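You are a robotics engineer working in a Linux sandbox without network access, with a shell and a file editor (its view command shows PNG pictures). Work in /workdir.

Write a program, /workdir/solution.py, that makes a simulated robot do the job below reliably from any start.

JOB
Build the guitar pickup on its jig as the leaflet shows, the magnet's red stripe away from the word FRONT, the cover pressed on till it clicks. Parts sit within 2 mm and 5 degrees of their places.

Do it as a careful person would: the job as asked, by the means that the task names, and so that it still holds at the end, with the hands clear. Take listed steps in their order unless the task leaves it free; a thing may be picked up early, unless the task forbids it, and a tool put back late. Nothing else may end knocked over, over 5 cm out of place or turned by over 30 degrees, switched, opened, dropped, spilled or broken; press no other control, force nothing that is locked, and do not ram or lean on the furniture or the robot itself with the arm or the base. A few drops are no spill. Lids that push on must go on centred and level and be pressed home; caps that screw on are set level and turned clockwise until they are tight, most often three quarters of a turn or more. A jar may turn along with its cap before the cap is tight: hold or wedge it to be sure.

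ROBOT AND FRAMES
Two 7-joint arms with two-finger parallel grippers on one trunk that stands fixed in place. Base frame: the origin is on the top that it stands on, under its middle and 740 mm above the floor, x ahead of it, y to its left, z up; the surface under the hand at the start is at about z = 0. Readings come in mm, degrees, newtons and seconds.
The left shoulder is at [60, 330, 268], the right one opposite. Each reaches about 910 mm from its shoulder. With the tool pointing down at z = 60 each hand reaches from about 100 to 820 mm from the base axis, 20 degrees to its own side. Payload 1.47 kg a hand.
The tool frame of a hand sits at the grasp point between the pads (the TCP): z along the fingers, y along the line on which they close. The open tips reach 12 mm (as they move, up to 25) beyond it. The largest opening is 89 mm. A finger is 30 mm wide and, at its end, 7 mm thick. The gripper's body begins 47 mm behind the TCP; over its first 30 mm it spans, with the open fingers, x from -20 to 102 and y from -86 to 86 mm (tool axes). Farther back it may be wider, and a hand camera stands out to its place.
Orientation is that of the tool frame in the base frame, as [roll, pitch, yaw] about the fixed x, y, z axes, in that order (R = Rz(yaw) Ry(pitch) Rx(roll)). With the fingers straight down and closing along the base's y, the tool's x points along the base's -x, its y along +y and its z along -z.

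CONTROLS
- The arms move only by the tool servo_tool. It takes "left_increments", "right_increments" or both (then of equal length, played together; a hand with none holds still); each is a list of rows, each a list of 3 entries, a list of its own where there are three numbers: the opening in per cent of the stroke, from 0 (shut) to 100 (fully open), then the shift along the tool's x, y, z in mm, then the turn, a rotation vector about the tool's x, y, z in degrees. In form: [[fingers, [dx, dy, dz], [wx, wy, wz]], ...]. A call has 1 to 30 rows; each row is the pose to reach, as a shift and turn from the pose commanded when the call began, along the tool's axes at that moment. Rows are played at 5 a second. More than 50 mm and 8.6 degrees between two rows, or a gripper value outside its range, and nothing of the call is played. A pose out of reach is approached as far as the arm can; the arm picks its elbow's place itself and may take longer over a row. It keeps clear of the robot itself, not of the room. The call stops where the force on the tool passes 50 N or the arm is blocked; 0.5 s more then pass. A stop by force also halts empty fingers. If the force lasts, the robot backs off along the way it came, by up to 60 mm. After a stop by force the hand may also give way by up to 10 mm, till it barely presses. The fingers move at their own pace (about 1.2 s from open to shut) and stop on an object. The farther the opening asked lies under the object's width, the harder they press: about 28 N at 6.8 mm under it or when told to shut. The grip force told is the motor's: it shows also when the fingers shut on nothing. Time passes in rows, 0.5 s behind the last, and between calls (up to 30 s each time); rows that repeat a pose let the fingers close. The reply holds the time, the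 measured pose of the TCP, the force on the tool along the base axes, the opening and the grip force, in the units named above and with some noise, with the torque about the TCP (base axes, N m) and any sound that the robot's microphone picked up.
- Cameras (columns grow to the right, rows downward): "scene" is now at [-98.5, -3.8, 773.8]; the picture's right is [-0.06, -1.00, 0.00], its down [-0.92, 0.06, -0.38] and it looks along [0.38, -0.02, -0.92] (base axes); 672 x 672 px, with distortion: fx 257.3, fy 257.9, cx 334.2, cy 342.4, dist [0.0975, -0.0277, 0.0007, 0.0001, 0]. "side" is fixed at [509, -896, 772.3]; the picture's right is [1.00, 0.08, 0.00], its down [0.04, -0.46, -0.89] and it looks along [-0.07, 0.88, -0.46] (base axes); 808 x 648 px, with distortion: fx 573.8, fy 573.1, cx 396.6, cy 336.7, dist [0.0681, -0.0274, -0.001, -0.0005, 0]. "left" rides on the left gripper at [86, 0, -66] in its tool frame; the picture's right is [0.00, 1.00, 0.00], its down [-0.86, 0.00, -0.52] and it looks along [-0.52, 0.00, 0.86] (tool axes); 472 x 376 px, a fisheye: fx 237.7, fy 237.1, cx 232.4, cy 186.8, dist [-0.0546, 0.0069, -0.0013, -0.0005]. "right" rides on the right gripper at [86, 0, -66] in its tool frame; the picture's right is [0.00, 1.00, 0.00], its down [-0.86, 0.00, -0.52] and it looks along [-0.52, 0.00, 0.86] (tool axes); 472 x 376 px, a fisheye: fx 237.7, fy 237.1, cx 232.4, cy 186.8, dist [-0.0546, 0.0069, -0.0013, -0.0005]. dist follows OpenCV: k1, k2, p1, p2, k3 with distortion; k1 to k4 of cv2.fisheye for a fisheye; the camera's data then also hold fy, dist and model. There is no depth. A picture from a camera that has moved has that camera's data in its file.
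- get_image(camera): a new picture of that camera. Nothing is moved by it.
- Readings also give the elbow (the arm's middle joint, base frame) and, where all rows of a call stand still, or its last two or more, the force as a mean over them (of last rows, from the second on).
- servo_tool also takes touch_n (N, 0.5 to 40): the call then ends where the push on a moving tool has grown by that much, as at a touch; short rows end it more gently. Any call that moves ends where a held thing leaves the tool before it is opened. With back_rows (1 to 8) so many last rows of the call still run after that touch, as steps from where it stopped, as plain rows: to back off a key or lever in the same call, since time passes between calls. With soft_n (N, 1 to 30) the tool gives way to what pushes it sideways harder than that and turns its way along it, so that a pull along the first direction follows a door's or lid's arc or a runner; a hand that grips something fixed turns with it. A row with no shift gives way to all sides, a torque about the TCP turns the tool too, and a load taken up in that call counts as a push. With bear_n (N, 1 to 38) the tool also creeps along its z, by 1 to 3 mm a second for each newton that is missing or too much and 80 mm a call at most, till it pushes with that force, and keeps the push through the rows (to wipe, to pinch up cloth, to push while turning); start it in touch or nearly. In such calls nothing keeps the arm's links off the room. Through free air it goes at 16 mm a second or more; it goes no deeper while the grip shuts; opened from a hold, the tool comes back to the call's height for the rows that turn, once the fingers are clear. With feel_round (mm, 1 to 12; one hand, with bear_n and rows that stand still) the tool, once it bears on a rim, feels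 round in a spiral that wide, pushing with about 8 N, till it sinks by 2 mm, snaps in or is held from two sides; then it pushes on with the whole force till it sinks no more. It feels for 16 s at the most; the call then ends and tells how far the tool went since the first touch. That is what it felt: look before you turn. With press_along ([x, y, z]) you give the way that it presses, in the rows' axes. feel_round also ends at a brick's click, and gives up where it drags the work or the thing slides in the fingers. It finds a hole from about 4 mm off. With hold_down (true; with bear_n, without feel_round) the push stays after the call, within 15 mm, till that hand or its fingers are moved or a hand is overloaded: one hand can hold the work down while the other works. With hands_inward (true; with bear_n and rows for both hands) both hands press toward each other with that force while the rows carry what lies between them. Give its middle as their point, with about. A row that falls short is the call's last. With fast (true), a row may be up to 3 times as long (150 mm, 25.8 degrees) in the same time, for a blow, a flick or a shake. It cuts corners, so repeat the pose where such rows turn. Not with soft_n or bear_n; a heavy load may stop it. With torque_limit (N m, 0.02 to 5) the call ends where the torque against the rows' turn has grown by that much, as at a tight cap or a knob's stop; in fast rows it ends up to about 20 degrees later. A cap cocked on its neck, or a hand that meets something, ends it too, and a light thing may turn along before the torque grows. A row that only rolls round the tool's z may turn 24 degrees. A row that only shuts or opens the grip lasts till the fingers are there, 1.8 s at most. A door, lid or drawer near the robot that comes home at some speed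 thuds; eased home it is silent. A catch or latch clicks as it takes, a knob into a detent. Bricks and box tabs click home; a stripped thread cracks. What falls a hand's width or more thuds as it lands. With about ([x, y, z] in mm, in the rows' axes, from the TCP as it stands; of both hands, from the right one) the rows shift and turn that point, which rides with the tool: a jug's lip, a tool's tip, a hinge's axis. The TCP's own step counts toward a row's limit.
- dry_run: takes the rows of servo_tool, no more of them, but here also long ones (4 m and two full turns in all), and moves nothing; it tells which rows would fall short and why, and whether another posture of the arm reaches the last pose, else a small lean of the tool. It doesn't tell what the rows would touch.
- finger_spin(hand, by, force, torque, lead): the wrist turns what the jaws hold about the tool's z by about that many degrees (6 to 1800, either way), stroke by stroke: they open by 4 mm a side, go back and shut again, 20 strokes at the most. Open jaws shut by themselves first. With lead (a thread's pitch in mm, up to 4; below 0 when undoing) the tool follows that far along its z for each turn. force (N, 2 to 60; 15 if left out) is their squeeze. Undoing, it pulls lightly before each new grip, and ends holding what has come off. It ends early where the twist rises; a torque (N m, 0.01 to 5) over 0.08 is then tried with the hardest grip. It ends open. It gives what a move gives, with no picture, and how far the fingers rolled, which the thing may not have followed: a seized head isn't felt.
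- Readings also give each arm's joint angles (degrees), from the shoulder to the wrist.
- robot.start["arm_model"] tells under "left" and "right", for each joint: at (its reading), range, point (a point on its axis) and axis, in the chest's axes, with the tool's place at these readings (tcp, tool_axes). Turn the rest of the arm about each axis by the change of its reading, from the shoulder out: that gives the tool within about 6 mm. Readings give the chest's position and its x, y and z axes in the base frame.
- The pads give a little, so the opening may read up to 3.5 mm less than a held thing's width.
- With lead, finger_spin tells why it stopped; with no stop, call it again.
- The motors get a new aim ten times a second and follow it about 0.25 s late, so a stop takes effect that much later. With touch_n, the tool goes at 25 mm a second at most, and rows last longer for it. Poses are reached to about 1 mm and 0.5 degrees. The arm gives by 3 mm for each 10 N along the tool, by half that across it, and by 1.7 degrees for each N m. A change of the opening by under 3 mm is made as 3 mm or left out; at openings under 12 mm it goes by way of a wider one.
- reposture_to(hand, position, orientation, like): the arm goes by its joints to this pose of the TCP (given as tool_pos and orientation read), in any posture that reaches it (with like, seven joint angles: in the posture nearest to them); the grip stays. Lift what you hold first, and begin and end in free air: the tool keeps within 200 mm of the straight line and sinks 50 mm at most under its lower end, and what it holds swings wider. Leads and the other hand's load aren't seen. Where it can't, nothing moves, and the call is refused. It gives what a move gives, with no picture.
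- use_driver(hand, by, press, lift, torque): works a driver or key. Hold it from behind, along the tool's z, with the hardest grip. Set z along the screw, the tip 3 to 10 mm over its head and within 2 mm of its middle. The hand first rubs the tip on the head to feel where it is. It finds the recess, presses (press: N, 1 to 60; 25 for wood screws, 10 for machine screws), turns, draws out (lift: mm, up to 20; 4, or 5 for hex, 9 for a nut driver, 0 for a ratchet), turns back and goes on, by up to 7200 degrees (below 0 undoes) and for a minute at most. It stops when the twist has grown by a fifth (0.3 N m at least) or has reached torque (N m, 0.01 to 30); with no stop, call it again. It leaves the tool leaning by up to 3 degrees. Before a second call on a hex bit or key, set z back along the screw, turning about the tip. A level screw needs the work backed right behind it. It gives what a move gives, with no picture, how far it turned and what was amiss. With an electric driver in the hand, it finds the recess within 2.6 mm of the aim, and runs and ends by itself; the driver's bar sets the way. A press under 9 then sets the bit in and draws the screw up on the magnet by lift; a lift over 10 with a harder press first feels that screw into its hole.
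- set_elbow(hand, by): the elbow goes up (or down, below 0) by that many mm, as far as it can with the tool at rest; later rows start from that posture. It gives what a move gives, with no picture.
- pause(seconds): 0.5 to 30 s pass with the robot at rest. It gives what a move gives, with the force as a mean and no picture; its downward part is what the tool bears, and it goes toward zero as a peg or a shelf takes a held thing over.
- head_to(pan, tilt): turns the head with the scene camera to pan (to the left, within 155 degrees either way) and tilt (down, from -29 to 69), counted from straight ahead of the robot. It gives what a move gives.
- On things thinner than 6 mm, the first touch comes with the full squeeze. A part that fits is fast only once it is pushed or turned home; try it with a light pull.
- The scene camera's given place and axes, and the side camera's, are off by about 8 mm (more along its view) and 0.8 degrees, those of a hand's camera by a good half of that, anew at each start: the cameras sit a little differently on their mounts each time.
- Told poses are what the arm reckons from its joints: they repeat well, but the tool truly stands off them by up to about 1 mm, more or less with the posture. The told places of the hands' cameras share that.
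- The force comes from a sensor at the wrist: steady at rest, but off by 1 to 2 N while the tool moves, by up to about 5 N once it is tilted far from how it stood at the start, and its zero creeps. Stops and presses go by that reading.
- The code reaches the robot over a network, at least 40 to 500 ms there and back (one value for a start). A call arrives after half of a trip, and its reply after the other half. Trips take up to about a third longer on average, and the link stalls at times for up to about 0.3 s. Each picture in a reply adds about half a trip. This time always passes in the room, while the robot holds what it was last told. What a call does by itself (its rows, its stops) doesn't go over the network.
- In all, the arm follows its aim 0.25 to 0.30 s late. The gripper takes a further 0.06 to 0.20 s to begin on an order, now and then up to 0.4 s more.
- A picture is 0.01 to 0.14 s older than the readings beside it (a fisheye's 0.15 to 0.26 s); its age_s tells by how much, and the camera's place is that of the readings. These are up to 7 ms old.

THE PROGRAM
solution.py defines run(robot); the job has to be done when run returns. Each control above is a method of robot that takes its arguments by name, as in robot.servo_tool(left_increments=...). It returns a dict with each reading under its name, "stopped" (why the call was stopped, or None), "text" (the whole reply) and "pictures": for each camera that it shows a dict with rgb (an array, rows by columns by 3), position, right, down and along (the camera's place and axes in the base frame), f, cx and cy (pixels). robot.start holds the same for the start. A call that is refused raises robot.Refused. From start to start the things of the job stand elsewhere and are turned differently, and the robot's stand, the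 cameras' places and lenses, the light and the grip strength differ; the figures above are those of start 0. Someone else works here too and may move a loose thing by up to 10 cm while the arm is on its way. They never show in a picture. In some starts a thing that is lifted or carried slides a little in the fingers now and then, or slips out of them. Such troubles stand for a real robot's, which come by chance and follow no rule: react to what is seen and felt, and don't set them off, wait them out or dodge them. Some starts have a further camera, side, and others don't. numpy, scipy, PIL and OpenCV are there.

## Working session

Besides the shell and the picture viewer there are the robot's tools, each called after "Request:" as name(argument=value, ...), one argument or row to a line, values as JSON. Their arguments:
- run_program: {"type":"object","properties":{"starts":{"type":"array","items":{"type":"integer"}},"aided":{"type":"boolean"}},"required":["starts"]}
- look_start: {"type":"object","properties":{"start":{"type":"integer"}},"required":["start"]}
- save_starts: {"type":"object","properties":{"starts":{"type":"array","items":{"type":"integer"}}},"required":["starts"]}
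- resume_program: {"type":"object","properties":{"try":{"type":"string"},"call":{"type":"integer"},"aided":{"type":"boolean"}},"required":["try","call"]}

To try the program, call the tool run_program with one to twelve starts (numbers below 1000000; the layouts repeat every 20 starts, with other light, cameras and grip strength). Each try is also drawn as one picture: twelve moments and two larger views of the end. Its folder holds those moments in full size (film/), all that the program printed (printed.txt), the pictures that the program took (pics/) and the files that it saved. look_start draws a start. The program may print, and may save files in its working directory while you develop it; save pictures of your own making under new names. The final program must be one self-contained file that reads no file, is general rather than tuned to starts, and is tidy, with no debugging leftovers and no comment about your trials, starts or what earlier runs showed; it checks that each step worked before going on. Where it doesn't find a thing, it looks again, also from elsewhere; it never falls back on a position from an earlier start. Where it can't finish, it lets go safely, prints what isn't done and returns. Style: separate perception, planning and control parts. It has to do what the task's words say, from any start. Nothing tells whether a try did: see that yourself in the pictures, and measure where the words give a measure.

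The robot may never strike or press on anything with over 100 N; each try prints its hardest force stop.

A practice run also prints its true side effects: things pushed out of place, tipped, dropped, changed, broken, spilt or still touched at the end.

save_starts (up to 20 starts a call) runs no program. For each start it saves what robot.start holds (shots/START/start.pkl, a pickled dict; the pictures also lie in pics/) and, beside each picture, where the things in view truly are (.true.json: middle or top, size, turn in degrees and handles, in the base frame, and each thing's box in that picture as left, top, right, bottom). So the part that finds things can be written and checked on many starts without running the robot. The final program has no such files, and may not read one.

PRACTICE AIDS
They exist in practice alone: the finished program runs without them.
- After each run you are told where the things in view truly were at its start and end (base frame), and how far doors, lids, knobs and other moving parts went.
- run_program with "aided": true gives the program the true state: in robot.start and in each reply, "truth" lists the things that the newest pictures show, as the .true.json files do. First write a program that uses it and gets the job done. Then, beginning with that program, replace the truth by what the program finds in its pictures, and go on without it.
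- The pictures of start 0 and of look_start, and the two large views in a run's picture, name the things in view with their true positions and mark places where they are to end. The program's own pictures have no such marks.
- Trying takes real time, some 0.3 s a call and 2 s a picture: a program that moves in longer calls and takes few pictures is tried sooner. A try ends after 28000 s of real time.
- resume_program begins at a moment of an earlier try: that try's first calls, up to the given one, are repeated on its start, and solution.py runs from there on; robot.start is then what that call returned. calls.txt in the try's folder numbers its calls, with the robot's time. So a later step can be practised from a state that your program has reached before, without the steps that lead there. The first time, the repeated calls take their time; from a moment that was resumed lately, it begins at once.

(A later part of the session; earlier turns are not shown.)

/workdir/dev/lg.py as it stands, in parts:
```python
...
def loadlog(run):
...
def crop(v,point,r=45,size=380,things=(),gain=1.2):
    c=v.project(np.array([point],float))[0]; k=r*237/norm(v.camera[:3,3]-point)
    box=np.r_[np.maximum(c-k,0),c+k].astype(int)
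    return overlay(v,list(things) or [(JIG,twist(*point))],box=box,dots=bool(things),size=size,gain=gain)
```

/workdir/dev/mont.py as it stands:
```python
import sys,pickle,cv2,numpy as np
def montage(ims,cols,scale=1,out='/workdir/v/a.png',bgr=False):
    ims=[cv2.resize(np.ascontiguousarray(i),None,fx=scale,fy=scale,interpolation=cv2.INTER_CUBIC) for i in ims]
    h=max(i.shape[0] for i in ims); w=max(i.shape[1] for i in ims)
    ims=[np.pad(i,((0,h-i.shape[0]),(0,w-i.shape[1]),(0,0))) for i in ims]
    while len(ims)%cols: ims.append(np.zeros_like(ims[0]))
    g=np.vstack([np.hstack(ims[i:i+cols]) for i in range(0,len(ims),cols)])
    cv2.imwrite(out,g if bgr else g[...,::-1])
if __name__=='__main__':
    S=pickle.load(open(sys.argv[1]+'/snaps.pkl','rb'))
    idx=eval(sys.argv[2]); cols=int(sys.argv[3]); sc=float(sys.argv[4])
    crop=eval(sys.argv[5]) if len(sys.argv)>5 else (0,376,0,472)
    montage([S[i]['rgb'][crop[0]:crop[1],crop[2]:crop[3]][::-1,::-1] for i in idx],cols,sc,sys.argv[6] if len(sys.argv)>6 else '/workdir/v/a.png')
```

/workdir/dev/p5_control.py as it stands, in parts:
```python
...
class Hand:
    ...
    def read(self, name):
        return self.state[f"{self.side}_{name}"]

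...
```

```bash
cd /workdir/dev; cat p4_planning.py
```

```text
# ======================================================================================== planning

AWKWARD = 500.0
NO_PROGRESS = 1500.0


class Obstacles:
    """The things of a scene as boxes that a hand has to keep clear of, each with its own margin."""

    STANDING = slice(2, None)

    def __init__(self, scene, but=None):
        bodies = [(twist(), TABLE, 0), (scene.board, BOARD.boxes, 0), (twist(), MAST, 8), (scene.jig, JIG.boxes, 0.3)]
        bodies += [(pose, shape.boxes, 0) for shape, pose in scene.room]
        on_jig = but in scene.loose and norm((scene.middle(but) - scene.jig[:3, 3])[:2]) < 70
        for part in (*scene.fitted, *scene.loose):
            if part is not but:
                boxes = part.shape.boxes if part is BASEPLATE and on_jig else part.shape.bounds[None]
                bodies.append((scene.pose(part), boxes, 0.3))
        entries = [(inv(pose @ twist(*(low + high) / 2)), (high - low) / 2, margin)
                   for pose, boxes, margin in bodies for low, high in boxes]
        self.into, self.half, self.margin = map(np.array, zip(*entries))

    def clearances(self, poses, boxes):
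        """How far the boxes that ride on each pose stay outside each obstacle's margin (separating axes)."""
        relative = self.into @ np.asarray(poses)[:, None]
        turn, shift = relative[..., :3, :3], relative[..., None, :3, 3]
        moving = turn.swapaxes(-1, -2)
        fixed = np.broadcast_to(np.eye(3), turn.shape)
        axes = np.concatenate([fixed, moving, *(np.cross(unit, moving) for unit in np.eye(3))], -2)
        length = norm(axes, axis=-1, keepdims=True)
        axes = np.where(length > 1e-4, axes / np.maximum(length, 1e-4), UP).swapaxes(-1, -2)
        apart = abs((boxes.mean(1) @ moving + shift) @ axes)
        apart -= (boxes[:, 1] - boxes[:, 0]) / 2 @ abs(moving @ axes) + self.half[:, None] @ abs(axes)
        return apart.max(-1).min(-1) - self.margin

    def clearance(self, poses, boxes, among=slice(None)):
        return self.clearances(poses, boxes)[:, among].min()


class Arm:
    """Describes tool poses by position, lean and yaw, with the yaw counted the way the wrist can turn."""

    TURN_LIMIT = 160.0

    def __init__(self, shoulder):
        self.shoulder = np.array(shoulder[:2], float)

    def azimuth(self, position):
        return math.degrees(math.atan2(*(position[:2] - self.shoulder)[::-1]))

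    def coordinates(self, pose):
        axis = pose[:3, 2]
        lean = np.array([axis[1], -axis[0]]) / np.sinc(math.acos(np.clip(-axis[2], -1, 1)) / math.pi)
        yaw = heading(twist(0, 0, 0, *-np.degrees(lean)) @ pose)
        azimuth = self.azimuth(pose[:3, 3])
        return np.r_[pose[:3, 3], np.degrees(lean), azimuth + wrap(yaw - azimuth)]

    @staticmethod
    def pose(coordinates):
        return twist(*coordinates[:5]) @ pointing_down(0, 0, 0, coordinates[5])

    def turn(self, pose):
        return self.coordinates(pose)[5] - self.azimuth(pose[:3, 3])

    def strain(self, pose):
        """How hard a pose is for the arm, by its nearness to the wrist's stops, the stands and a stretched wrist."""
        wrist, lean, turn = pose[:2, 3] - 200 * pose[:2, 2], 180 - tilt(pose), abs(self.turn(pose))
        own, other = norm(wrist - self.shoulder), norm(wrist - self.shoulder * [1, -1])
        if min(own, other) < 150 or own > 760 or lean > 62 or turn > self.TURN_LIMIT:
            return math.inf
        outward = pose[:2, 3] - self.shoulder
        pointing_out = math.degrees(math.atan2(pose[:2, 2] @ outward / norm(outward), -pose[2, 2]))
        awkward = own < 185 or turn > 148 or pointing_out > 0.04 * norm(outward) - 5
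        cramped = max(0, 280 - own) + max(0, 230 - other) + max(0, turn - 115) + lean
        return 0.5 * cramped + 0.2 * max(0, own - 560) + AWKWARD * awkward

    def between(self, start, end, step, swing):
        """Poses from start (left out) to end, both given as coordinates, at most step and swing apart."""
        change = end - start
        count = math.ceil(max(norm(change[:3]) / step, (norm(change[3:5]) + abs(change[5])) / swing, 1))
        return [self.pose(start + change * k / count) for k in range(1, count + 1)]

    def detours(self, start, end, height, hub):
        """Ways at a height that turn the tool as they go, first, last, over the hub, or by way of an easy pose there."""
        here, there = (np.r_[source[:2], height, source[3:]] for source in (start, end))
        over = [np.r_[hub[:2], height, source[3:]] for source in (start, end)]
        easy = np.r_[hub[:2], max(height, 150), 0, 0, self.azimuth(hub)]
        for middle in ([], [np.r_[here[:3], end[3:]]], [np.r_[there[:3], start[3:]]], over, [easy]):
            yield [start, here, *middle, there, end]

    def routes(self, start, end, boxes, obstacles, hub, margin):
        """Clear ways from one pose to another, as lists of coordinates: the straight one and the lowest detours."""
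        needed = np.minimum(margin, obstacles.clearances([start, end], boxes).min(0) - 0.5)
        start, end, offered = self.coordinates(start), self.coordinates(end), set()

        def clear(way):
            return all((obstacles.clearances(self.between(*leg, 8, 5), boxes) >= needed).all() for leg in zip(way, way[1:]))

        if clear([start, end]):
            yield [start, end]
        for rise in (0, 8, 16, 24, 35, 50, 80, 130):
            for kind, way in enumerate(self.detours(start, end, max(start[2], end[2]) + rise, hub)):
                turns = [abs(stop[5] - self.azimuth(stop)) for stop in way]
                if kind not in offered and max(turns) <= max(self.TURN_LIMIT, turns[0]) and clear(way):
                    offered.add(kind)
                    yield way


@dataclass(order=True)
class Option:
    """Something a hand could do: the poses that it would pass, with its fingers this far open at the first."""
    cost: float
    poses: list = field(compare=False)
    opening: float = field(compare=False)
    move: "Move" = field(compare=False, default=None)

    def resembles(self, other, ends=(0, -1)):
        return all((abs(self.poses[end] - other.poses[end]) < (0.1, 0.1, 0.1, 18)).all() for end in ends)


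# Where a point lies for a look at it: how far towards the camera's side of the TCP, and how far below.
CLOSE = ((-10, 55), (-10, 80), (60, 70), (-70, 85), (60, 110), (-110, 110))
WIDE = ((0, 175), (70, 185), (-70, 175))


def outlooks(arm, here, point, stances, obstacles, taken):
    """Poses from which the camera sees a point from another side than in the views taken."""
    boxes, options = np.vstack([hand_boxes(opening) for opening in (20, 55, FULL_OPENING)]), []
    for (rank, (ahead, below)), turn in itertools.product(enumerate(stances), range(-135, 136, 15)):
        pose = pointing_down(*point[:2], point[2] + below, arm.azimuth(point) + turn) @ twist(-ahead)
        ray = apply(pose, CAMERA) - point
        apart = min([angle_between(ray, view.camera[:3, 3] - point) for view in taken] + [45])
        cost = arm.strain(pose) + 15 * rank + 4 * (45 - apart) + 0.1 * abs(arm.turn(pose) - arm.turn(here))
        if cost < AWKWARD and apart > 15 and obstacles.clearance([pose], boxes) > 5:
            options.append(Option(cost, [pose], FULL_OPENING))
    return options


def touches(arm, spot, opening):
    """Ways to set the finger tips down on a spot, with the pads along its x axis."""
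    poses = [spot @ pointing_down(0, 0, tip_reach(opening), yaw) for yaw in (0, 180)]
    options = [Option(arm.strain(pose), [twist(z=15) @ pose, pose], opening) for pose in poses]
    return [option for option in options if option.cost < AWKWARD]


@dataclass
class Move:
    """Takes a part with the tool at a pose in the part's frame, and puts it at the target."""
    part: Part
    tool: np.ndarray
    width: float
    opening: float
    target: np.ndarray = None
    fits: bool = False

    def approach(self, pose):
        """The tool's pose with its tips just clear of the part that lies at the given pose."""
        nearest = apply(inv(self.tool), corners(self.part.shape.bounds))[:, 2].min()
        return pose @ self.tool @ twist(z=nearest - tip_reach(self.opening) - 10)

    def room(self, pose, obstacles):
        """The hand's clearance on its way in to the part at this pose, and while it closes."""
        way = [pose @ self.tool @ twist(z=-back) for back in (0, 12, 25, 40)]
        closed = obstacles.clearance(way[:1], hand_boxes(self.width))
        return closed if closed < 0 else min(closed, obstacles.clearance(way, hand_boxes(self.opening)))

    def can_lay(self, obstacles):
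        target = twist(z=1) @ self.target
        free = obstacles.clearance([target], self.part.shape.bounds[None], Obstacles.STANDING) > 0.4
        return free and self.room(target, obstacles) > 0.8

    def option(self, cost, pose):
        grasp, place, lift = pose @ self.tool, self.target @ self.tool, twist(z=30)
        return Option(cost, [self.approach(pose), grasp, lift @ grasp, lift @ place, place], self.opening, self)


def grasps(arm, part, pose, grips, leans, obstacles):
    """The moves, as yet without a target, with which the arm can take a part, and their costs."""
    for (rank, grip), flip, lean in itertools.product(enumerate(grips), (0, 180), leans):
        central = pose @ grip.tool(flip, 0, 0, lean)
        if abs(central[2, 1]) > 0.7 or arm.strain(central) == math.inf:
            continue
        for (shallow, depth), shift in itertools.product(enumerate(grip.depths), grip.shifts):
            for play in (8, 5):
                move = Move(part, grip.tool(flip, depth, shift, lean), grip.width, min(grip.width + play, FULL_OPENING))
                room = move.room(pose, obstacles)
                if room > 0.8:
                    cost = 15 * min(rank, 2) + abs(grip.place) + abs(shift) + 6 * shallow + 3 * (8 - play)
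                    cost += 8 * max(0, 2 - room)
                    yield cost + arm.strain(pose @ move.tool), move
                    break


def fittings(arm, scene, part):
    """Moves that take a part straight to its seat."""
    pose, options = scene.loose[part], []
    for cost, move in grasps(arm, part, pose, part.fitting_grips, [0], Obstacles(scene, part)):
        for turn in part.turns:
            target = scene.seat(part) @ twist(rz=turn)
            over_black = part is CREAM and (inv(scene.jig) @ target @ move.tool)[1, 3] < PIN_Y
            if not over_black:
                fitting = replace(move, target=target, fits=True)
                options.append(fitting.option(cost + arm.strain(target @ move.tool), pose))
    return [option for option in options if option.cost < AWKWARD]


def free_places(scene, part, obstacles):
    """Level poses on the board with room for a part, and their costs.

    A magnet that lies upside down is best put on its rest: only there can the fingers lean enough to turn it over.
    """
    radius, spots = norm(part.shape.bounds[1, :2]), []
    box = np.array([[(-radius, -radius, 0), (radius, radius, 5)]])
    for x, y in itertools.product(np.linspace(-1, 1, 17) * (200 - radius), np.linspace(-1, 1, 8) * (100 - radius)):
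        spot = scene.board @ twist(x, y, BOARD_TOP)
        room, way = obstacles.clearance([spot], box, Obstacles.STANDING), norm(spot[:2, 3] - scene.middle(part)[:2])
        if room > -6 and way > 25:
            spots.append((0.1 * way + 3 * max(0, 20 - room) + 0.5 * max(0, 190 - spot[0, 3]), spot))
    places = [(cost + 0.2 * abs(wrap(2 * yaw)), spot @ twist(rz=yaw))
              for cost, spot in sorted(spots, key=first)[:6] for yaw in range(0, 360, 30)]
    if part is MAGNET and tilt(scene.loose[part]) > 125:
        places += [(-80, scene.board @ MAGNET_REST @ twist(rz=yaw)) for yaw in (0, 180)]
    return places


def next_rolls(shape, pose):
    """The rolls at which a part may be let go to end up a face nearer to upright, and their costs."""
    _, width, height = np.ptp(shape.bounds, axis=0)
    topple, side = math.degrees(math.atan2(height, width)), math.copysign(1, roll(pose))
    if abs(roll(pose)) < 50:
        return [(0, 0)]
    if abs(roll(pose)) < 125:
        return [(0, 0), (15, 15 * side), (30, 25 * side), (45, 40 * side), (NO_PROGRESS, 90 * side)]
    sideways = ((0, 90), (30, 90 + 0.63 * topple), (150, 90 + 0.85 * topple))
    return [(cost, sign * turn) for cost, turn in sideways for sign in SIGNS] + [(NO_PROGRESS, 180)]


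def layings(arm, scene, part):
    """Moves that lay a part down on a free spot, as nearly upright as one grip can turn it."""
    pose, obstacles, options = scene.loose[part], Obstacles(scene, part), []
    taken = sorted(grasps(arm, part, pose, part.fitting_grips + part.other_grips, range(-180, 180, 10), obstacles), key=first)
    places = free_places(scene, part, obstacles)
    for roll_cost, new_roll in next_rolls(part.shape, pose):
        lying, kinds = twist(rx=new_roll) @ twist(*-part.shape.middle), set()
        lying[2, 3] -= apply(lying, part.shape.points)[:, 2].min()
        for cost, move in taken:
            tool = lying @ move.tool
            lowest = apply(tool, corners(hand_boxes(move.opening)))[:, 2].min()
            high_enough = [entry for entry in places if entry[1][2, 3] + lowest > BOARD_TOP]
            kind = (move.width, len(high_enough), round(tool[0, 3] / 25), *tool[:3, :3].round(2).flat)
            if tilt(tool) < 118 or abs(tool[2, 1]) > 0.1 or kind in kinds:
                continue
            kinds.add(kind)
            ends = sorted(((extra + arm.strain(place @ tool), replace(move, target=place @ lying))
                           for extra, place in high_enough), key=first)
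            clear = (entry for entry in ends if entry[0] < math.inf and entry[1].can_lay(obstacles))
            options += [laying.option(roll_cost + cost + extra, pose) for extra, laying in itertools.islice(clear, 5)]
    return [option for option in options if option.cost < math.inf]


def next_aim(misses):
    """The likeliest offset (along the tool's x and y) of a part's guides, given the offsets at which it missed them."""
    steps = np.arange(-3, 3.1, 0.25)
    offsets = np.stack(np.meshgrid(steps, steps, indexing="ij"), -1)
    belief = np.exp(-0.5 * ((offsets / (1.0, 0.55)) ** 2).sum(2))
    for miss in misses:
        belief *= 1 - 0.97 * np.exp(-(norm(offsets - miss, axis=2) / 0.9) ** 4)
    return offsets.reshape(-1, 2)[cv2.GaussianBlur(belief, None, 2).argmax()]
```

```bash
cd /workdir/dev; head -c 29000 p5_control.py
```

```text
# ======================================================================================== control

class Hand:
    """One arm with its gripper and camera. Its poses are in the frame that the calibration makes common."""

    def __init__(self, robot, side):
        self.robot, self.side, self.state = robot, side, robot.start
        self.arm = Arm(robot.start["arm_model"][side]["point"][0])
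        self.outward = 1 if side == "left" else -1
        self.home = pointing_down(300, 420 * self.outward, 280, -90 * self.outward)
        self.eye = Eye(inv(self.told) @ camera_pose(robot.start["pictures"][side]))
        self.asked, self.load, self.heard = FULL_OPENING, None, ""

    def read(self, name):
        return self.state[f"{self.side}_{name}"]

    @property
    def told(self):
        return frame(Rotation.from_euler("xyz", self.read("orientation"), degrees=True).as_matrix(), self.read("tool_pos"))

    @property
    def pose(self):
        return self.eye.shift @ self.told

    @property
    def opening(self):
        return self.read("gripper_width")

    @property
    def force(self):
        return np.array(self.read("force"))

    @property
    def at_home(self):
        return gap(self.pose, self.home)[0] < 20

    def holds(self, width):
        return abs(self.opening - width) < 3.5 and self.read("gripper_force") > 5

    def rows(self, poses):
        """The poses as the robot takes them; the rotation vectors run on past half a turn."""
        here, percent = inv(self.pose), float(np.clip(100 * self.asked / FULL_OPENING, 0, 100))
        rows, last = [], np.zeros(3)
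        for pose in poses:
            shift, turn = np.split(untwist(here @ pose), 2)
            last = min(turn, turn * (1 - 360 / max(norm(turn), 1e-9)), key=lambda either: norm(either - last))
            rows.append([percent, shift.tolist(), last.tolist()])
        return {f"{self.side}_increments": rows}

    def play(self, poses, **options):
        """Plays the poses as one call and tells why it stopped, if it did."""
        try:
            self.state = self.robot.servo_tool(**self.rows(poses), **options)
        except self.robot.Refused as refusal:
            raise Trouble(f"the {self.side} arm refused a move: {refusal}") from refusal
        self.heard += str(self.state.get("heard", ""))
        return self.state["stopped"]

    def can_follow(self, way, then=()):
        """Asks the robot whether the arm gets along a way, and then on through some poses."""
        way = way + [self.arm.coordinates(pose) for pose in then]
        poses = [pose for leg in zip(way, way[1:]) for pose in self.arm.between(*leg, 200, 50)]
        try:
            return "short" not in self.robot.dry_run(**self.rows(poses[:30]))["text"]
        except self.robot.Refused:
            return False

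    def follow(self, way, step=35):
        for start, end in zip(way, way[1:]):
            poses = self.arm.between(start, end, step, 7.5) if norm(end - start) > 1 else []
            for begin in range(0, len(poses), 18):
                chunk = poses[begin:begin + 18]
                stopped = self.play(chunk + chunk[-1:])
                if stopped or gap(self.pose, chunk[-1])[0] > 8:
                    raise Trouble(f"the {self.side} hand did not get through ({stopped})")

    def line(self, goal, step=8.0, **options):
        """Moves straight to a pose nearby, and tells why it stopped, if it did."""
        start = self.pose
        change = untwist(inv(start) @ goal)
        count = math.ceil(min(max(norm(change[:3]) / step, norm(change[3:]) / 6, 1), 29))
        return self.play([start @ twist(*change * min(k / count, 1)) for k in range(1, count + 2)], **options)

    def unwind(self):
        """Lifts the hand a little and rolls the wrist away from the stop that it is nearer to."""
        model = self.robot.start["arm_model"][self.side]
        sense = np.dot(model["axis"][6], model["tool_axes"][2])
        self.line(twist(-20, 0, 20) @ self.pose @ twist(rz=-math.copysign(70, sense * self.read("joint angles")[6])))

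    def grip(self, opening):
        if abs(opening - self.asked) > 0.5:
            self.asked = opening
            self.play([self.pose] * 5)

    def lower(self, goal, direction, limit=3.0):
        """Steps along the direction to the goal, correcting sideways; tells whether it was pushed back first."""
        rest = self.force
        for _ in range(40):
            here = self.pose
            miss = goal[:3, 3] - here[:3, 3]
            left = miss @ direction
            if left < 0.7:
                return False
            step = 0.45 * (miss - left * direction) + direction * left / max(1, round(left / 1.5 - 0.2))
            turn = 0.45 * untwist(inv(here) @ goal)[3:]
            if self.play([twist(*step) @ here @ twist(0, 0, 0, *turn)]) or (rest - self.force) @ direction > limit:
                return True
        return True

    def look(self):
        picture = self.robot.get_image(camera=self.side)["pictures"][self.side]
        return View(picture, self.eye, self.told, self.opening)


class Builder:
    """Does the job, checking each step and trying again where one has not worked."""

    ATTEMPTS = 14

    def __init__(self, robot):
        self.hands = [Hand(robot, "right"), Hand(robot, "left")]
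        self.lead = self.hands[0]
        self.scene, self.failed_grasps, self.clicked = Scene(), [], False

    # ---- getting about

    def way(self, hand, goal, opening, then=()):
        """A clear way to a pose that the arm can follow, and from which it can go on through some more; or None."""
        boxes, margin = hand_boxes(opening), 12
        if hand.load is not None:
            boxes, margin = np.vstack([boxes, hand.load.box]), 8
        routes = hand.arm.routes(hand.pose, goal, boxes, Obstacles(self.scene), self.scene.jig[:3, 3], margin)
        return next((way for way in routes if hand.can_follow(way, then)), None)

    def travel(self, hand, goal, then=()):
        way = self.way(hand, goal, hand.opening, then)
        if way is None:
            raise Trouble(f"there is no clear way for the {hand.side} hand")
        hand.follow(way, 35 if hand.load is None else 15)

    def park(self, hand):
        if not hand.at_home:
            self.travel(hand, hand.home)

    def make_room(self, hand):
        for other in self.hands:
            if other is not hand:
                self.park(other)

    def choose(self, hand, options):
        """The first of the options that the arm can carry out, and the way to its start; or None."""
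        ways, failed = {}, []
        for option in options:
            if len(failed) < 150 and not any(map(option.resembles, failed)):
                start = option.poses[0].tobytes()
                if start not in ways:
                    opening = option.opening if option.opening < FULL_OPENING else hand.opening
                    ways[start] = self.way(hand, option.poses[0], opening, option.poses[1:3])
                if ways[start] and (len(option.poses) <= 3 or hand.can_follow(ways[start], option.poses[1:])):
                    return option, ways[start]
                failed.append(option)
        return None

    def reach(self, offer):
        """Takes a hand to the start of the best option that it can carry out; returns both, or None."""
        batches = []
        for hand in self.hands:
            options = offer(hand)
            for option in options:
                option.cost += 60 * sum(option.resembles(other, [1]) for other in self.failed_grasps if option.move)
            for _, batch in itertools.groupby(sorted(options), lambda option: option.cost // AWKWARD):
                batch = list(batch)
                batches.append((batch[0].cost + 45 * (hand is not self.lead), hand, batch))
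        for _, hand, batch in sorted(batches, key=first):
            self.make_room(hand)
            chosen = self.choose(hand, batch)
            if chosen:
                option, way = chosen
                if option.opening < FULL_OPENING:
                    hand.grip(option.opening)
                hand.follow(way)
                hand.grip(option.opening)
                self.lead = hand
                return hand, option
        return None

    def look_at(self, point, stances, count):
        """Pictures of a point from several sides."""
        views, obstacles = [], Obstacles(self.scene)

        def offer(hand):
            return outlooks(hand.arm, hand.pose, point, stances, obstacles, views)

        while len(views) < count and self.reach(offer):
            views.append(self.lead.look())
        return views

    # ---- getting to know the scene

    def find_jig(self):
        """Looks down with both hands, from one place after another, till the jig shows."""
        for hand in self.hands:
            hand.unwind()
        for x, y, z in ((220, 150, 230), (280, 130, 290), (200, 230, 290)):
            for hand in sorted(self.hands, key=lambda hand: hand.pose[1, 3] * hand.outward):
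                goal = pointing_down(x, y * hand.outward, z, 180)
                hand.follow([hand.arm.coordinates(hand.pose), hand.arm.coordinates(goal)])
            views = [hand.look() for hand in self.hands]
            self.scene.jig = find_jig(views)
            if self.scene.jig is not None:
                return views
        raise Trouble("the jig is not to be seen")

    def touch_jig(self, hand):
        """The height of the jig's foot as this arm tells it, from a touch on the pad."""
        tips, jig = tip_reach(20), self.scene.jig
        above = [jig @ pointing_down(0, 0, JIG_PAD + tips + 12, yaw) for yaw in (90, -90)]
        self.travel(hand, min(above, key=lambda pose: hand.arm.strain(pose) + abs(hand.arm.turn(pose) - hand.arm.turn(hand.pose))))
        hand.grip(20)
        start = hand.pose
        if not hand.line(twist(z=-18) @ start, 1.5, touch_n=3):
            raise Trouble("the jig's pad is not where it seems to be")
        height = hand.pose[2, 3] - tips - JIG_PAD
        hand.line(twist(z=10) @ start)
        hand.grip(FULL_OPENING)
        return height

    def calibrate(self, hand, overview):
        """Finds how the hand's camera sits and how the arm is off, from a round of pictures of the jig."""
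        self.make_room(hand)
        jig, views = self.scene.jig.copy(), [overview]
        jig[2, 3] = self.touch_jig(hand)
        for turn, back, z in ((135, 10, 82), (90, 0, 190), (45, 10, 82), (-45, 10, 82), (-90, 0, 190), (-135, 10, 82)):
            yaw = hand.arm.azimuth(jig[:3, 3]) - turn * hand.outward
            self.travel(hand, pointing_down(*jig[:2, 3], z, yaw) @ twist(back))
            views.append(hand.look())
        told = calibrate(JIG, jig, views)
        if hand is self.hands[0]:
            self.scene.move_jig(twist(*told[:2, 3], BOARD_TOP, rz=heading(told)))
        hand.eye.shift = twist(*(self.scene.jig - told)[:3, 3])
        if np.mean([agreement(JIG, self.scene.jig, view) for view in views]) < 0.55:
            raise Trouble(f"the {hand.side} camera's pictures do not agree")
        return [view for view in views if view.tool[2, 3] > 150]

    def survey(self):
        scene, overviews = self.scene, self.find_jig()
        for view in overviews:
            view.balance(board_grey(view, scene.jig))
        scene.sight_room(overviews)
        views = [view for hand, overview in zip(self.hands, overviews) for view in self.calibrate(hand, overview)]
        self.lead = self.hands[-1]
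        scene.sight_room(views)
        for part in (MAGNET, COVER, CREAM, BASEPLATE, BLACK):
            scene.seek(part, views)

    def find(self, part, near):
        """Looks for a part from higher up, first where it was last, then all round the jig."""
        views = self.look_at(near, WIDE, 2)
        places = [apply(self.scene.jig, np.array([x, y, 0])) for x, y in ((0, -90), (-150, 0), (0, 120), (150, 0))]
        while not (views and self.scene.seek(part, views, near)):
            if not places:
                raise Trouble(f"the {part.name} is not to be seen")
            views += self.look_at(places.pop(), WIDE, 2)

    def examine(self, part):
        """Measures a loose part from close by; it and its neighbours are looked for again if they have been moved."""
        scene = self.scene
        for lost in [other for other in PARTS if other not in scene.loose and other not in scene.fitted]:
            self.find(lost, scene.jig[:3, 3])
        for _ in range(4):
            point = scene.middle(part)
            costs = {hand: min([option.cost for option in fittings(hand.arm, scene, part)], default=1000) for hand in self.hands}
            self.lead = min(self.hands, key=lambda hand: costs[hand] + 10 * (hand is not self.lead))
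            views = self.look_at(point, CLOSE, 2)
            if len(views) == 2 and scene.measure(part, views):
                for other in scene.missing(views[-1]):
                    if other is not part:
                        self.find(other, scene.middle(other))
                return
            self.find(part, point)
        raise Trouble(f"the {part.name} cannot be made out")

    # ---- handling the parts

    def take(self, hand, move):
        """Grips the part that the hand stands over, and lifts it."""
        scene, part = self.scene, move.part
        if not scene.confirm(part, hand.look()):
            raise Trouble(f"the {part.name} has been moved")
        pose = scene.loose[part]
        grasp = pose @ move.tool
        if hand.line(grasp @ twist(z=-5), 2.5, touch_n=6):
            raise Trouble(f"the fingers met something above the {part.name}")
        hand.lower(grasp, grasp[:3, 2])
        if gap(hand.pose, grasp)[0] > 2.2:
            raise Trouble(f"the fingers met something beside the {part.name}")
        hand.grip(max(move.width - 8, 0))
        if not hand.holds(move.width):
            raise Trouble(f"the fingers missed the {part.name}")
        hand.load = Load(part, scene.loose.pop(part), hand.look())
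        lowest = apply(hand.pose, corners(hand.load.box))[:, 2].min()
        if hand.line(twist(z=max(38 - lowest, part.entry + 4)) @ hand.pose, 4):
            raise Trouble(f"the {part.name} did not come up")

    def lay(self, hand, target):
        goal = target @ inv(hand.load.pose)
        self.travel(hand, twist(z=25) @ goal, [goal])
        if not hand.line(twist(z=8) @ goal, 2.5, touch_n=5):
            hand.lower(twist(z=-4) @ goal, -UP, 2.0)

    def insert(self, hand, move):
        """Lowers the part over its guides; where it stands on them, lifts it and aims a little aside."""
        scene, load, part = self.scene, hand.load, move.part
        turn, above = inv(scene.seat(part)) @ move.target, twist(z=part.entry + 6)
        self.travel(hand, above @ move.target @ inv(load.pose))
        misses = []
        while len(misses) < 7:
            view = hand.look()
            if not (hand.holds(move.width) and load.follow(view)):
                raise Trouble(f"the {part.name} has slipped")
            scene.sight_jig([view], [(part.shape, hand.pose @ load.pose)])
            target = scene.seat(part) @ turn
            centred = target @ inv(load.pose)
            goal = centred @ twist(*next_aim(misses))
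            hand.line(twist(z=part.entry + 4) @ goal)
            hand.lower(twist(z=-2.5) @ goal, -UP)
            if (hand.pose @ load.pose - target)[2, 3] < part.slack:
                return
            misses.append((inv(centred) @ hand.pose)[:2, 3])
            hand.line(twist(z=(above @ goal - hand.pose)[2, 3]) @ hand.pose, 3)
        raise Trouble(f"the {part.name} does not go in")

    def release(self, hand, opening):
        """Opens the fingers and draws them back; what they held is then expected where it was let go."""
        if hand.load is not None:
            self.scene.loose[hand.load.part], hand.load = hand.pose @ hand.load.pose, None
        hand.grip(opening)
        hand.line(hand.pose @ twist(z=-28), 6)

    def carry_out(self, hand, option):
        move, origin = option.move, self.scene.loose[option.move.part]
        try:
            self.take(hand, move)
            if move.fits:
                self.insert(hand, move)
            else:
                self.lay(hand, move.target)
        except Trouble:
            self.failed_grasps.append(option)
            if hand.load is not None and hand.holds(move.width):
                self.put_back(hand, origin)
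            raise
        finally:
            self.release(hand, move.opening)

    def put_back(self, hand, origin):
        """Sets the load down where it came from or, failing that, straight below."""
        try:
            self.lay(hand, origin)
        except Trouble:
            hand.line(twist(z=-apply(hand.pose, corners(hand.load.box))[:, 2].min()) @ hand.pose, 3, touch_n=4)

    def start_move(self, part):
        """Takes a hand to the part: to fit it, else to lay it handier, else to take a neighbour out of its way."""
        scene = self.scene
        neighbours = sorted((other for other in scene.loose if other is not part),
                            key=lambda other: norm(scene.middle(other) - scene.middle(part)))
        found = (self.reach(lambda hand: fittings(hand.arm, scene, part)) or
                 self.reach(lambda hand: layings(hand.arm, scene, part)))
        for other in neighbours[:2]:
            if not found and norm(scene.middle(other) - scene.middle(part)) < 90:
                self.examine(other)
                found = self.reach(lambda hand: layings(hand.arm, scene, other))
        if not found:
            raise Trouble(f"the {part.name} lies out of the hands' reach")
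        return found

    def touch_down(self, spot, opening):
        """Sets the finger tips down on a spot, with the pads along its x axis; returns the hand and its aim."""
        found = self.reach(lambda hand: touches(hand.arm, spot, opening))
        if not found:
            raise Trouble("the jig lies out of the hands' reach")
        hand, on = found[0], found[1].poses[-1]
        hand.line(twist(z=7) @ on)
        hand.lower(twist(z=-3) @ on, -UP, 2.0)
        return hand, on

    def check(self, part):
        """Looks whether the part sits in its place; if it does not, it counts as loose."""
        views = self.look_at(apply(self.scene.seat(part), part.shape.middle), CLOSE, 2)
        offset = self.scene.offset(part, views) if views else None
        if offset is not None and (abs(offset) < part.tolerance).all():
            self.scene.note_fitted(part, views)
        return part in self.scene.fitted

    def press_cover(self):
        """Presses on the cover's long rims with the finger tips till it clicks."""
        hand, aim = self.touch_down(self.scene.pose(COVER) @ twist(z=COVER.shape.bounds[1, 2] + 1), 24)
        hand.heard = ""
        for force in (24, 31, 38):
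            hand.play([twist(z=(hand.pose - aim)[2, 3]) @ aim] * 4, bear_n=force)
            self.clicked = self.clicked or "snap" in hand.heard
            if self.clicked:
                break
        hand.line(twist(z=30) @ hand.pose, 4)
        if not (self.check(COVER) and self.clicked):
            raise Trouble("the cover has not clicked home")

    def advance(self, part):
        """Takes one step with a loose part: accepts it where it lies, fits it or lays it handier."""
        self.examine(part)
        if self.scene.near_seat(part) and self.check(part):
            return
        hand, option = self.start_move(part)
        self.carry_out(hand, option)
        if option.move.fits and not self.check(part):
            raise Trouble(f"the {part.name} does not sit right")

    def fit(self, part):
        for _ in range(self.ATTEMPTS):
            try:
                if part not in self.scene.fitted:
                    self.advance(part)
                if part in self.scene.fitted:
                    return self.press_cover() if part is COVER else None
            except Trouble as trouble:
                print(f"Trying again: {trouble}.")
        raise Trouble(f"the {part.name} could not be fitted")

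    def withdraw(self):
        for hand in sorted(self.hands, key=lambda hand: hand is not self.lead):
            try:
                self.park(hand)
            except Trouble as trouble:
                print(f"The {hand.side} hand stays where it is, as {trouble}.")

    def build(self):
        try:
            self.survey()
            for part in PARTS:
                self.fit(part)
        except Trouble as trouble:
            undone = [f"the {part.name} is not fitted" for part in PARTS if part not in self.scene.fitted]
            print(f"Gave up, as {trouble}. Not done: {', '.join(undone + ['the cover is not pressed home'])}.")
        else:
            print("The pickup is built, and its cover has clicked.")
        if self.scene.board is not None:
            self.withdraw()


def run(robot):
    Builder(robot).build()
```

```bash
cd /workdir/dev; cat d3.py; echo ------; cat d5.py; echo ------; cat lg.py; echo -----; cat t11.py; echo -----; cat sm.py sx.py; cat build.sh; ls /workdir /workdir/tries 2>/dev/null | tail -60
```

```text
# ---- development logging
import warnings; warnings.filterwarnings('ignore',message='Gimbal')
import pickle, time as _time, traceback as _tb
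np.set_printoptions(suppress=True, precision=2, linewidth=220)
_LOG=dict(shots=[]); _T0=_time.time(); _N=[0]; _STATE=[None]
def _show(T): return np.round(np.r_[T[:3,3],Rotation.from_matrix(T[:3,:3]).as_euler('xyz',degrees=True)],1)
_F=open('log.txt','w')
def _p(*a): print(f'[{_N[0]} {_time.time()-_T0:.0f}s]',*a,flush=True,file=_F)
_print=print
def print(*a,**k):
    _print(*a,**k)
    if 'file' not in k: _print('>>>',*a,file=_F,flush=True)
def _wrap(cls,name,after=None,before=None):
    f=getattr(cls,name)
    def g(*a,**k):
        if before: before(*a,**k)
        r=f(*a,**k)
        if after: after(r,*a,**k)
        return r
    setattr(cls,name,g)
_NAMES={'baseplate':'pickup baseplate','magnet':'bar magnet','black bobbin':'black coil bobbin','cream bobbin':'cream coil bobbin','cover':'pickup cover'}
def _tr(part):
    for t in (_STATE[0] or []):
        if t['name']==_NAMES[part.name]: return f"true {t['centre']} y{t['yaw']} t{t['tilt']}"
    return ''
def _played(r,h,poses,**k):
    _N[0]+=1
    if r and 'touch_n' not in k or h.state.get('heard'): _p('  play',h.side,'stopped',r,'heard',h.state.get('heard'),_show(h.pose),h.force)
    elif r: _p('  touch',h.side,_show(h.pose),h.force)
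    if 'bear_n' in k: _p('  bear',k,_show(h.pose),h.force)
_wrap(Hand,'play',_played)
class _Robot:
    def __init__(self,r): self.r=r; self.text=''
    def __getattr__(self,n): return getattr(self.r,n)
    def dry_run(self,**k):
        try: o=self.r.dry_run(**k); self.text=o['text']; return o
        except self.r.Refused as e: self.text='REFUSED '+str(e); raise
def _dry(r,h,way,then=()):
    _N[0]+=1
    if not r: _p('  dry run fails',h.side,len(way),np.round(way[0]),np.round(way[-1]),np.round(h.read('joint angles')),h.robot.text.replace('hand would fall short',''))
_wrap(Hand,'can_follow',_dry)
def _look(self):
    o=self.robot.get_image(camera=self.side); p=o['pictures'][self.side]; _N[0]+=1; _STATE[0]=o.get('truth')
    v=View(p,self.eye,self.told,self.opening); v.id=len(_LOG['shots'])
    _LOG['shots'].append(dict(p,side=self.side,tool=self.told,opening=self.opening,truth=o.get('truth'),call=_N[0]))
    return v
Hand.look=_look
def _leaf(s): return (s.room[0][1]@twist(rx=LEAFLET_SLOPE),2*s.room[0][0].bounds[1,0]-30) if s.room else None
def _ids(views): return [v.id for v in views]
def _pose(s,p): return (_show(s.pose(p)),) if p in s.loose or p in s.fitted else ()
_wrap(Scene,'seek',lambda r,s,p,v,n=None:_p('seek',p.name,r,_ids(v),*_pose(s,p),_tr(p)))
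_wrap(Scene,'measure',lambda r,s,p,v:_p('measure',p.name,r,_ids(v),*_pose(s,p),[round(s.shows(p,s.pose(p),w),2) for w in v],_tr(p)))
_wrap(Scene,'confirm',lambda r,s,p,v:_p('confirm',p.name,r,v.id,*_pose(s,p),round(s.shows(p,s.pose(p),v),2),_tr(p)))
_wrap(Scene,'missing',lambda r,s,v:r and _p('missing',[p.name for p in r],v.id))
_wrap(Scene,'sight_jig',lambda r,s,v,o=():_p('  jig',_ids(v),_show(s.jig)))
_wrap(Scene,'sight_room',lambda r,s,v:_p('room',_show(s.jig),_show(s.board),s.room and (_show(_leaf(s)[0]),_leaf(s)[1])))
def _seated(r,s,p,v):
    seat=s.seat(p); o=s.things(p); pose=refine(p.shape,seat,v,[2,2,2,3,3,3],(4,3,2,2,1.5),o)
    _p('offset',p.name,r is not None,_ids(v),untwist(inv(seat)@pose),[round(s.shows(p,pose,w),2) for w in v],np.array([colouring(w,p.shape,pose,pose[None],o)[0] for w in v]),_tr(p))
_wrap(Scene,'offset',_seated)
_wrap(Load,'__init__',lambda r,l,p,pose,v:_p('  load',v.id,_show(l.pose),'unbound',_show(l.unbound),'prior',_show(inv(v.tool)@pose),round(l.fit(v,l.SIDEWAYS,(1.5,))[0],2)))
_wrap(Load,'follow',lambda r,l,v:_p('  follow',r,v.id,_show(l.pose),'unbound',_show(l.fit(v,l.ANY_WAY,(3,2,1.5))[1]),'side',_show(l.fit(v,l.SIDEWAYS,(3,2,1.5))[1]),round(l.fit(v,l.SIDEWAYS,(3,2,1.5))[0],2),_tr(l.part)))
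_wrap(Builder,'calibrate',lambda r,b,h,o:_p('calibrated',h.side,_show(h.eye.mount),untwist(h.eye.shift)[:3],h.eye.grey))
_wrap(Builder,'start_move',lambda r,b,p:_p('MOVE',r[0].side,r[1].move.part.name,'fit' if r[1].move.fits else 'LAY',_show(r[1].move.tool),r[1].opening,'cost',round(r[1].cost),'at',_show(r[1].poses[1]),'to',_show(r[1].move.target)))
_wrap(Builder,'find',None,lambda b,p,n:_p('find',p.name,n))
_wrap(Builder,'release',None,lambda b,h,o:_p('  release',_show(h.pose@h.load.pose) if h.load else None,h.opening,h.read('gripper_force')))
_wrap(Hand,'lower',lambda r,h,g,d,l=3:_p('  lower',r,untwist(inv(g)@h.pose),h.force,h.opening))
def run(robot):
    b=Builder(_Robot(robot))
    try: b.build()
    except Exception: print(_tb.format_exc())
    _LOG['eyes']={h.side:(h.eye.mount,h.eye.shift,h.eye.grey) for h in b.hands}
    _LOG['scene']=dict(jig=b.scene.jig,board=b.scene.board,leaflet=_leaf(b.scene),fitted={p.name:v for p,v in b.scene.fitted.items()},loose={p.name:v for p,v in b.scene.loose.items()})
    pickle.dump(_LOG,open('log.pkl','wb')); _p('END t',b.lead.state['t'])
------

# ---- development: drops on purpose over the assembly
import os as _os
_RNG=np.random.default_rng(int.from_bytes(_os.urandom(4),'little'))
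_TODO={MAGNET,BLACK,CREAM,COVER}
_insert=Builder.insert
def _drop(self,hand,move):
    part=move.part
    if part not in _TODO: return _insert(self,hand,move)
    _TODO.discard(part); r=_RNG
    s=r.choice([3,8,16]); t=move.target@twist(*r.normal(size=2)*s,part.entry+r.uniform(10,30),rz=r.normal()*s*1.5)@twist(rx=r.uniform(-1,1)*25)
    try: self.travel(hand,t@inv(hand.load.pose))
    except Trouble: return _insert(self,hand,move)
    a=hand.asked; hand.grip(min(move.width+12,FULL_OPENING)); hand.grip(a)
    _p('SABOTAGE',part.name,_show(t))
    raise Trouble(f'the {part.name} was dropped on purpose')
Builder.insert=_drop
------
exec(open('/workdir/dev/lib.py').read())
PT={p.name.split()[0]:p for p in PARTS}
def loadlog(run):
    L=pickle.load(open(glob.glob(f'/workdir/runs/{run}*/log.pkl')[0],'rb'))
    eyes={s:Eye(*e) for s,e in L['eyes'].items()}
    V=[View(s,eyes[s['side']],s['tool'],s['opening']) for s in L['shots']]
    for v,s in zip(V,L['shots']): v.truth={t['name']:t for t in s['truth'] or []}; v.call=s['call']
    S=Scene(); c=L['scene']; S.jig,S.board=c['jig'],c['board']; lf=c['leaflet']
    if lf is not None: S.room=[(leaflet_shape(lf[1]),lf[0]@twist(rx=-LEAFLET_SLOPE))]
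    S.fitted={PT[n.split()[0]]:v for n,v in c['fitted'].items()}; S.loose={PT[n.split()[0]]:v for n,v in c['loose'].items()}
    return V,S
def crop(v,point,r=45,size=380,things=(),gain=1.2):
    c=v.project(np.array([point],float))[0]; k=r*237/norm(v.camera[:3,3]-point)
    box=np.r_[np.maximum(c-k,0),c+k].astype(int)
    return overlay(v,list(things) or [(JIG,twist(*point))],box=box,dots=bool(things),size=size,gain=gain)
-----
exec(open('/workdir/dev/lg.py').read())
V,S=loadlog('031_start35'); W,_=loadlog('029_start38')
ims=[crop(V[27],(295,-13,41),50),crop(V[28],(295,-13,41),50),crop(W[32],(295,85,41),50)]
cv2.imwrite('/workdir/v/a.png',np.hstack([cv2.resize(i,(400,400))[...,::-1] for i in ims]))
for v in V[24:31]: print(v.call,[ (n,t['centre'],t['yaw'],t['tilt']) for n,t in v.truth.items() if n in('pickup baseplate','bar magnet')])
-----
import sys,glob,re
import numpy as np
def arrs(l): return [np.array(a.replace(',',' ').split(),float) for a in re.findall(r'\[([-\d\s.,e+]+)\]',l[l.index(']')+1:])]
for f in sorted(glob.glob(f'/workdir/runs/{sys.argv[1]}*/log.txt')):
    L=open(f).read().split('\n'); out=[]; part=''; last=None; moves=[]; offs=[]
    for l in L:
        if not l: continue
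        show=l.startswith('>>>') and 'is built' not in l or not l.startswith(('[','>>>'))
        if 'MOVE' in l: part=l.split()[4]; moves.append(l.split()[3][0]+':'+part[:3]+('*' if 'LAY' in l else ''))
        if ' load ' in l: last=arrs(l)[0]
        if ' follow ' in l:
            a=arrs(l)[0]; show=show or 'False' in l or (abs(a-last)>0.01).any()
            if show: l=l+f' was {last}'
            last=a
        if ' lower True' in l and arrs(l)[0][2]<(-6.6 if part=='magnet' else -5.5): show=True
        if ' play ' in l and 'heard snap' not in l: show=True
        if re.search(r'(seek|measure|confirm|offset) [a-z ]+ False|missing|find ',l): show=True
        if ' offset ' in l and 'magnet' in l: offs.append(str(arrs(l)[1][[0,2,4]]))
        if show: out.append('    '+re.sub(r'\s+',' ',l)[:int(sys.argv[2]) if len(sys.argv)>2 else 200])
    print(f.split('/')[3],'OK' if any('is built' in l for l in L) else 'FAIL',' '.join(moves),'mag',*offs,'dry',sum('dry run' in l for l in L),'bear',sum(' bear ' in l for l in L),L[-2][:32])
    if out: print('\n'.join(out[:int(sys.argv[3]) if len(sys.argv)>3 else 14]))
import sys,glob,re
for f in sorted(glob.glob(f'/workdir/runs/{sys.argv[1]}*/log.txt')):
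    print('==',f.split('/')[3]); last=None; n=0
    pat=sys.argv[2] if len(sys.argv)>2 else 'MOVE|>>>|SABOT|measure|dry run'
    w=int(sys.argv[3]) if len(sys.argv)>3 else 170
    for l in open(f):
        if not re.search(pat,l): continue
        l=re.sub(r'\s+',' ',l.strip()); l=re.sub(r'(\d)\.0?(?=[ \],])',r'\1',l); l=l.replace('[ ','[').replace(' ]',']').replace(' bobbin','').replace('Trying again: ','')
        if 'dry run' in l: n+=1; continue
        if n: print(f'   ({n} dry fails)'); n=0
        k=re.sub(r'^\[\d+ \d+s\]','',l)[:25]
        l=re.sub(r'^\[(\d+) \d+s\]',r'\1',l)
        print(l[:w])
#!/bin/bash
cd /workdir/dev; cat p1_geometry.py p2_models.py p3_vision.py p3b_search.py p4_planning.py p5_control.py $@ > ../solution.py; python -c "import ast;ast.parse(open('/workdir/solution.py').read())"
/workdir:
dev
pics
runs
shots
solution.py
start0
v
```

```bash
cd /workdir/dev; export OMP_NUM_THREADS=1 OPENBLAS_NUM_THREADS=1; grep -n "measure black" ../runs/031_start26/log.txt | cut -c1-200 | head -8; grep -n "measure black" ../runs/031_start35/log.txt | cut -c1-200 | head; cat lib.py | head -60
```

```text
52:[228 276s] measure black bobbin True [40, 41] [445.6 165.7   0.   -0.    0.   52.9] [0.9, 0.92] true [445.0, 166.0, 6.0] y53.0 t0
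60:[253 309s] measure black bobbin True [44, 45] [267.6  34.9  34.1  90.   -0.1  88.2] [0.83, 0.76] true [272.0, 35.0, 34.0] y89.0 t90
67:[286 346s] measure black bobbin True [48, 49] [278.9 166.4  16.1  90.    0.2  91. ] [0.55, 0.98] true [284.0, 167.0, 16.0] y91.0 t90
74:[318 388s] measure black bobbin True [52, 53] [ 247.1  167.3   20.  -180.     0.   120.4] [0.82, 0.8] true [247.0, 168.0, 15.0] y-60.0 t180
81:[351 424s] measure black bobbin True [56, 57] [261.6 187.8  16.1 -90.   -0.2 -88.8] [0.57, 0.89] true [266.0, 188.0, 16.0] y91.0 t90
88:[382 466s] measure black bobbin True [60, 61] [247.9 167.7  20.  180.    0.  120.8] [0.83, 0.78] true [248.0, 168.0, 15.0] y-60.0 t180
95:[415 508s] measure black bobbin True [64, 65] [261.6 188.   16.2  90.    0.4  90.8] [0.59, 0.99] true [267.0, 188.0, 16.0] y90.0 t90
102:[447 547s] measure black bobbin True [68, 69] [ 247.3  167.4   20.  -180.     0.   120.6] [0.8, 0.8] true [247.0, 168.0, 15.0] y-60.0 t180
103:[370 436s] measure black bobbin True [64, 65] [456.  -61.5   0.    0.   -0.    4. ] [0.85, 0.86] true [456.0, -62.0, 6.0] y-176.0 t0
111:[396 467s] measure black bobbin False [68, 69] [301.3 -28.   66.9   7.1   0.3 118.4] [0.2, 0.31] true [328.0, -26.0, 34.0] y-102.0 t90
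114:[408 541s] measure black bobbin True [72, 73] [332.7 -26.5  34.1 -90.    0.2  77.9] [0.67, 0.95] true [328.0, -26.0, 34.0] y-102.0 t90
121:[441 580s] measure black bobbin True [76, 77] [ 290.4  117.3   20.  -180.    -0.    89.8] [0.79, 0.63] true [290.0, 117.0, 15.0] y-90.0 t180
129:[467 618s] measure black bobbin True [80, 81] [281.7 116.6   9.   -0.   -0.  -92.6] [0.87, 0.93] true [282.0, 116.0, 15.0] y87.0 t0
141:[509 656s] measure black bobbin False [87, 88] [287.1  -9.9  39.4  -0.1  -0.1 -90.3] [0.29, 0.39] true [225.0, -14.0, 15.0] y90.0 t0
144:[522 689s] measure black bobbin True [91, 92] [225.1 -13.1   9.    0.   -0.  -89.7] [0.85, 0.79] true [225.0, -14.0, 15.0] y90.0 t0
156:[566 728s] measure black bobbin False [98, 99] [287.   -9.7  39.6   0.    0.  -90. ] [0.18, 0.31] true [265.0, -10.0, 34.0] y97.0 t90
159:[579 768s] measure black bobbin True [102, 103] [270.9  -9.2  34.2  90.    0.3 -83.1] [0.7, 0.83] true [265.0, -10.0, 34.0] y97.0 t90
166:[613 816s] measure black bobbin True [106, 107] [225.4 117.2   9.    0.    0.  -90.2] [0.94, 0.89] true [226.0, 117.0, 15.0] y90.0 t0
import sys,pickle,os,glob,time
for _f in os.environ.get('PARTS','p1_geometry p2_models p3_vision p3b_search p4_planning').split():
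    exec(compile(open(f'/workdir/dev/{_f}.py').read(),f'/workdir/dev/{_f}.py','exec'))
sys.path.insert(0,'/workdir/dev')
from mont import montage
np.set_printoptions(suppress=True,precision=2,linewidth=200)
def show(T): return np.round(np.r_[T[:3,3],Rotation.from_matrix(T[:3,:3]).as_euler('xyz',degrees=True)],1)
SETS={int(p.split('start')[1].split('/')[0])%20:p for p in sorted(glob.glob('/workdir/runs/01[2-8]*/data.pkl'))}
NAMES={'baseplate':'pickup baseplate','magnet':'bar magnet','black':'black coil bobbin','cream':'cream coil bobbin','cover':'pickup cover'}
def load(k):
    D=pickle.load(open(SETS[k],'rb')); D['eyes']={s:Eye(next(inv(q['tool'])@camera_pose(q) for q in D['shots'] if q['side']==s)) for s in ('left','right')}
    D['views']=[View(s,D['eyes'][s['side']],s['tool'],s['opening']) for s in D['shots']]
    for v,s in zip(D['views'],D['shots']): v.tag,v.side,v.truth=s['tag'],s['side'],{t['name']:t for t in s['truth']}
    D['true']={t['name']:t for t in D['truth']}
    return D
def overlay(view,things,zoom=6,pad=12,others=(),box=None,dots=True,gain=1.0,size=None):
    pts=[view.outline(s,p,[o for o in [*things,*others] if o[0] is not s or o[1] is not p])[1] for s,p in things]
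    allp=np.vstack(pts+[view.project(things[0][1][None,:3,3])])
    if box is None:
        lo=np.maximum(allp.min(0)-pad,0).astype(int); hi=(allp.max(0)+pad).astype(int)
    else: lo,hi=np.array(box[:2]),np.array(box[2:])
    lo=np.minimum(lo,[460,364]); hi=np.maximum(hi,lo+4)
    im=np.clip(255*(view.image[lo[1]:hi[1],lo[0]:hi[0]]/255)**(1/gain),0,255).astype(np.uint8)
    if size: zoom=size/max(im.shape[:2])
    im=cv2.resize(im,None,fx=zoom,fy=zoom,interpolation=cv2.INTER_CUBIC)
    if dots:
      for k,p in enumerate(pts):
        for q in p:
            cv2.circle(im,tuple(np.round(((q-lo+0.5)*zoom-0.5)*16).astype(int)),14,[(0,255,0),(255,0,255),(0,255,255),(255,255,0),(255,0,0)][k%5],-1,cv2.LINE_AA,4)
    return np.ascontiguousarray(im[::-1,::-1])
def loadcal(k):
    D=load(k); cal=pickle.load(open('/workdir/dev/cal.pkl','rb'))[k]
    J=cal['right'][0]; J=twist(*J[:2,3],BOARD_TOP,rz=heading(J))
    for s in cal:
        D['eyes'][s].mount=cal[s][1]; D['eyes'][s].shift=twist(*(J-cal[s][0])[:3,3])
    D['jig']=J
    return D
SH=dict(baseplate=baseplate_shape(),magnet=magnet_shape(),black=bobbin_shape('black'),cream=bobbin_shape('cream'),cover=cover_shape())
def loadfull(k):
    D=loadcal(k); J=D['jig']
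    for v in D['views'][:2]: v.eye.grey=board_grey(v,J)
    D['wide']=[v for v in D['views'] if v.tag=='over' or v.tool[2,3]>150]
    D['board']=find_board(D['wide'],J); D['sup']=[(BOARD,D['board']),(JIG,J)]
    return D
```

```bash
cd /workdir/dev; export OMP_NUM_THREADS=1 OPENBLAS_NUM_THREADS=1; cat > t12.py <<'E'
exec(open('/workdir/dev/lg.py').read())
V,S=loadlog('031_start26'); W,_=loadlog('031_start35')
ims=[]
for vs,p in (([V[44],V[45]],(272,35,34)),([V[48],V[49]],(284,167,16)),([W[72],W[73]],(328,-26,34)),([W[102],W[103]],(265,-10,34))):
    for v in vs: ims.append(cv2.resize(crop(v,p,40,gain=1.6),(350,350))[...,::-1])
cv2.imwrite('/workdir/v/a.png',np.vstack([np.hstack(ims[:4]),np.hstack(ims[4:])]))
E
python t12.py
```

```text
(no output)
```

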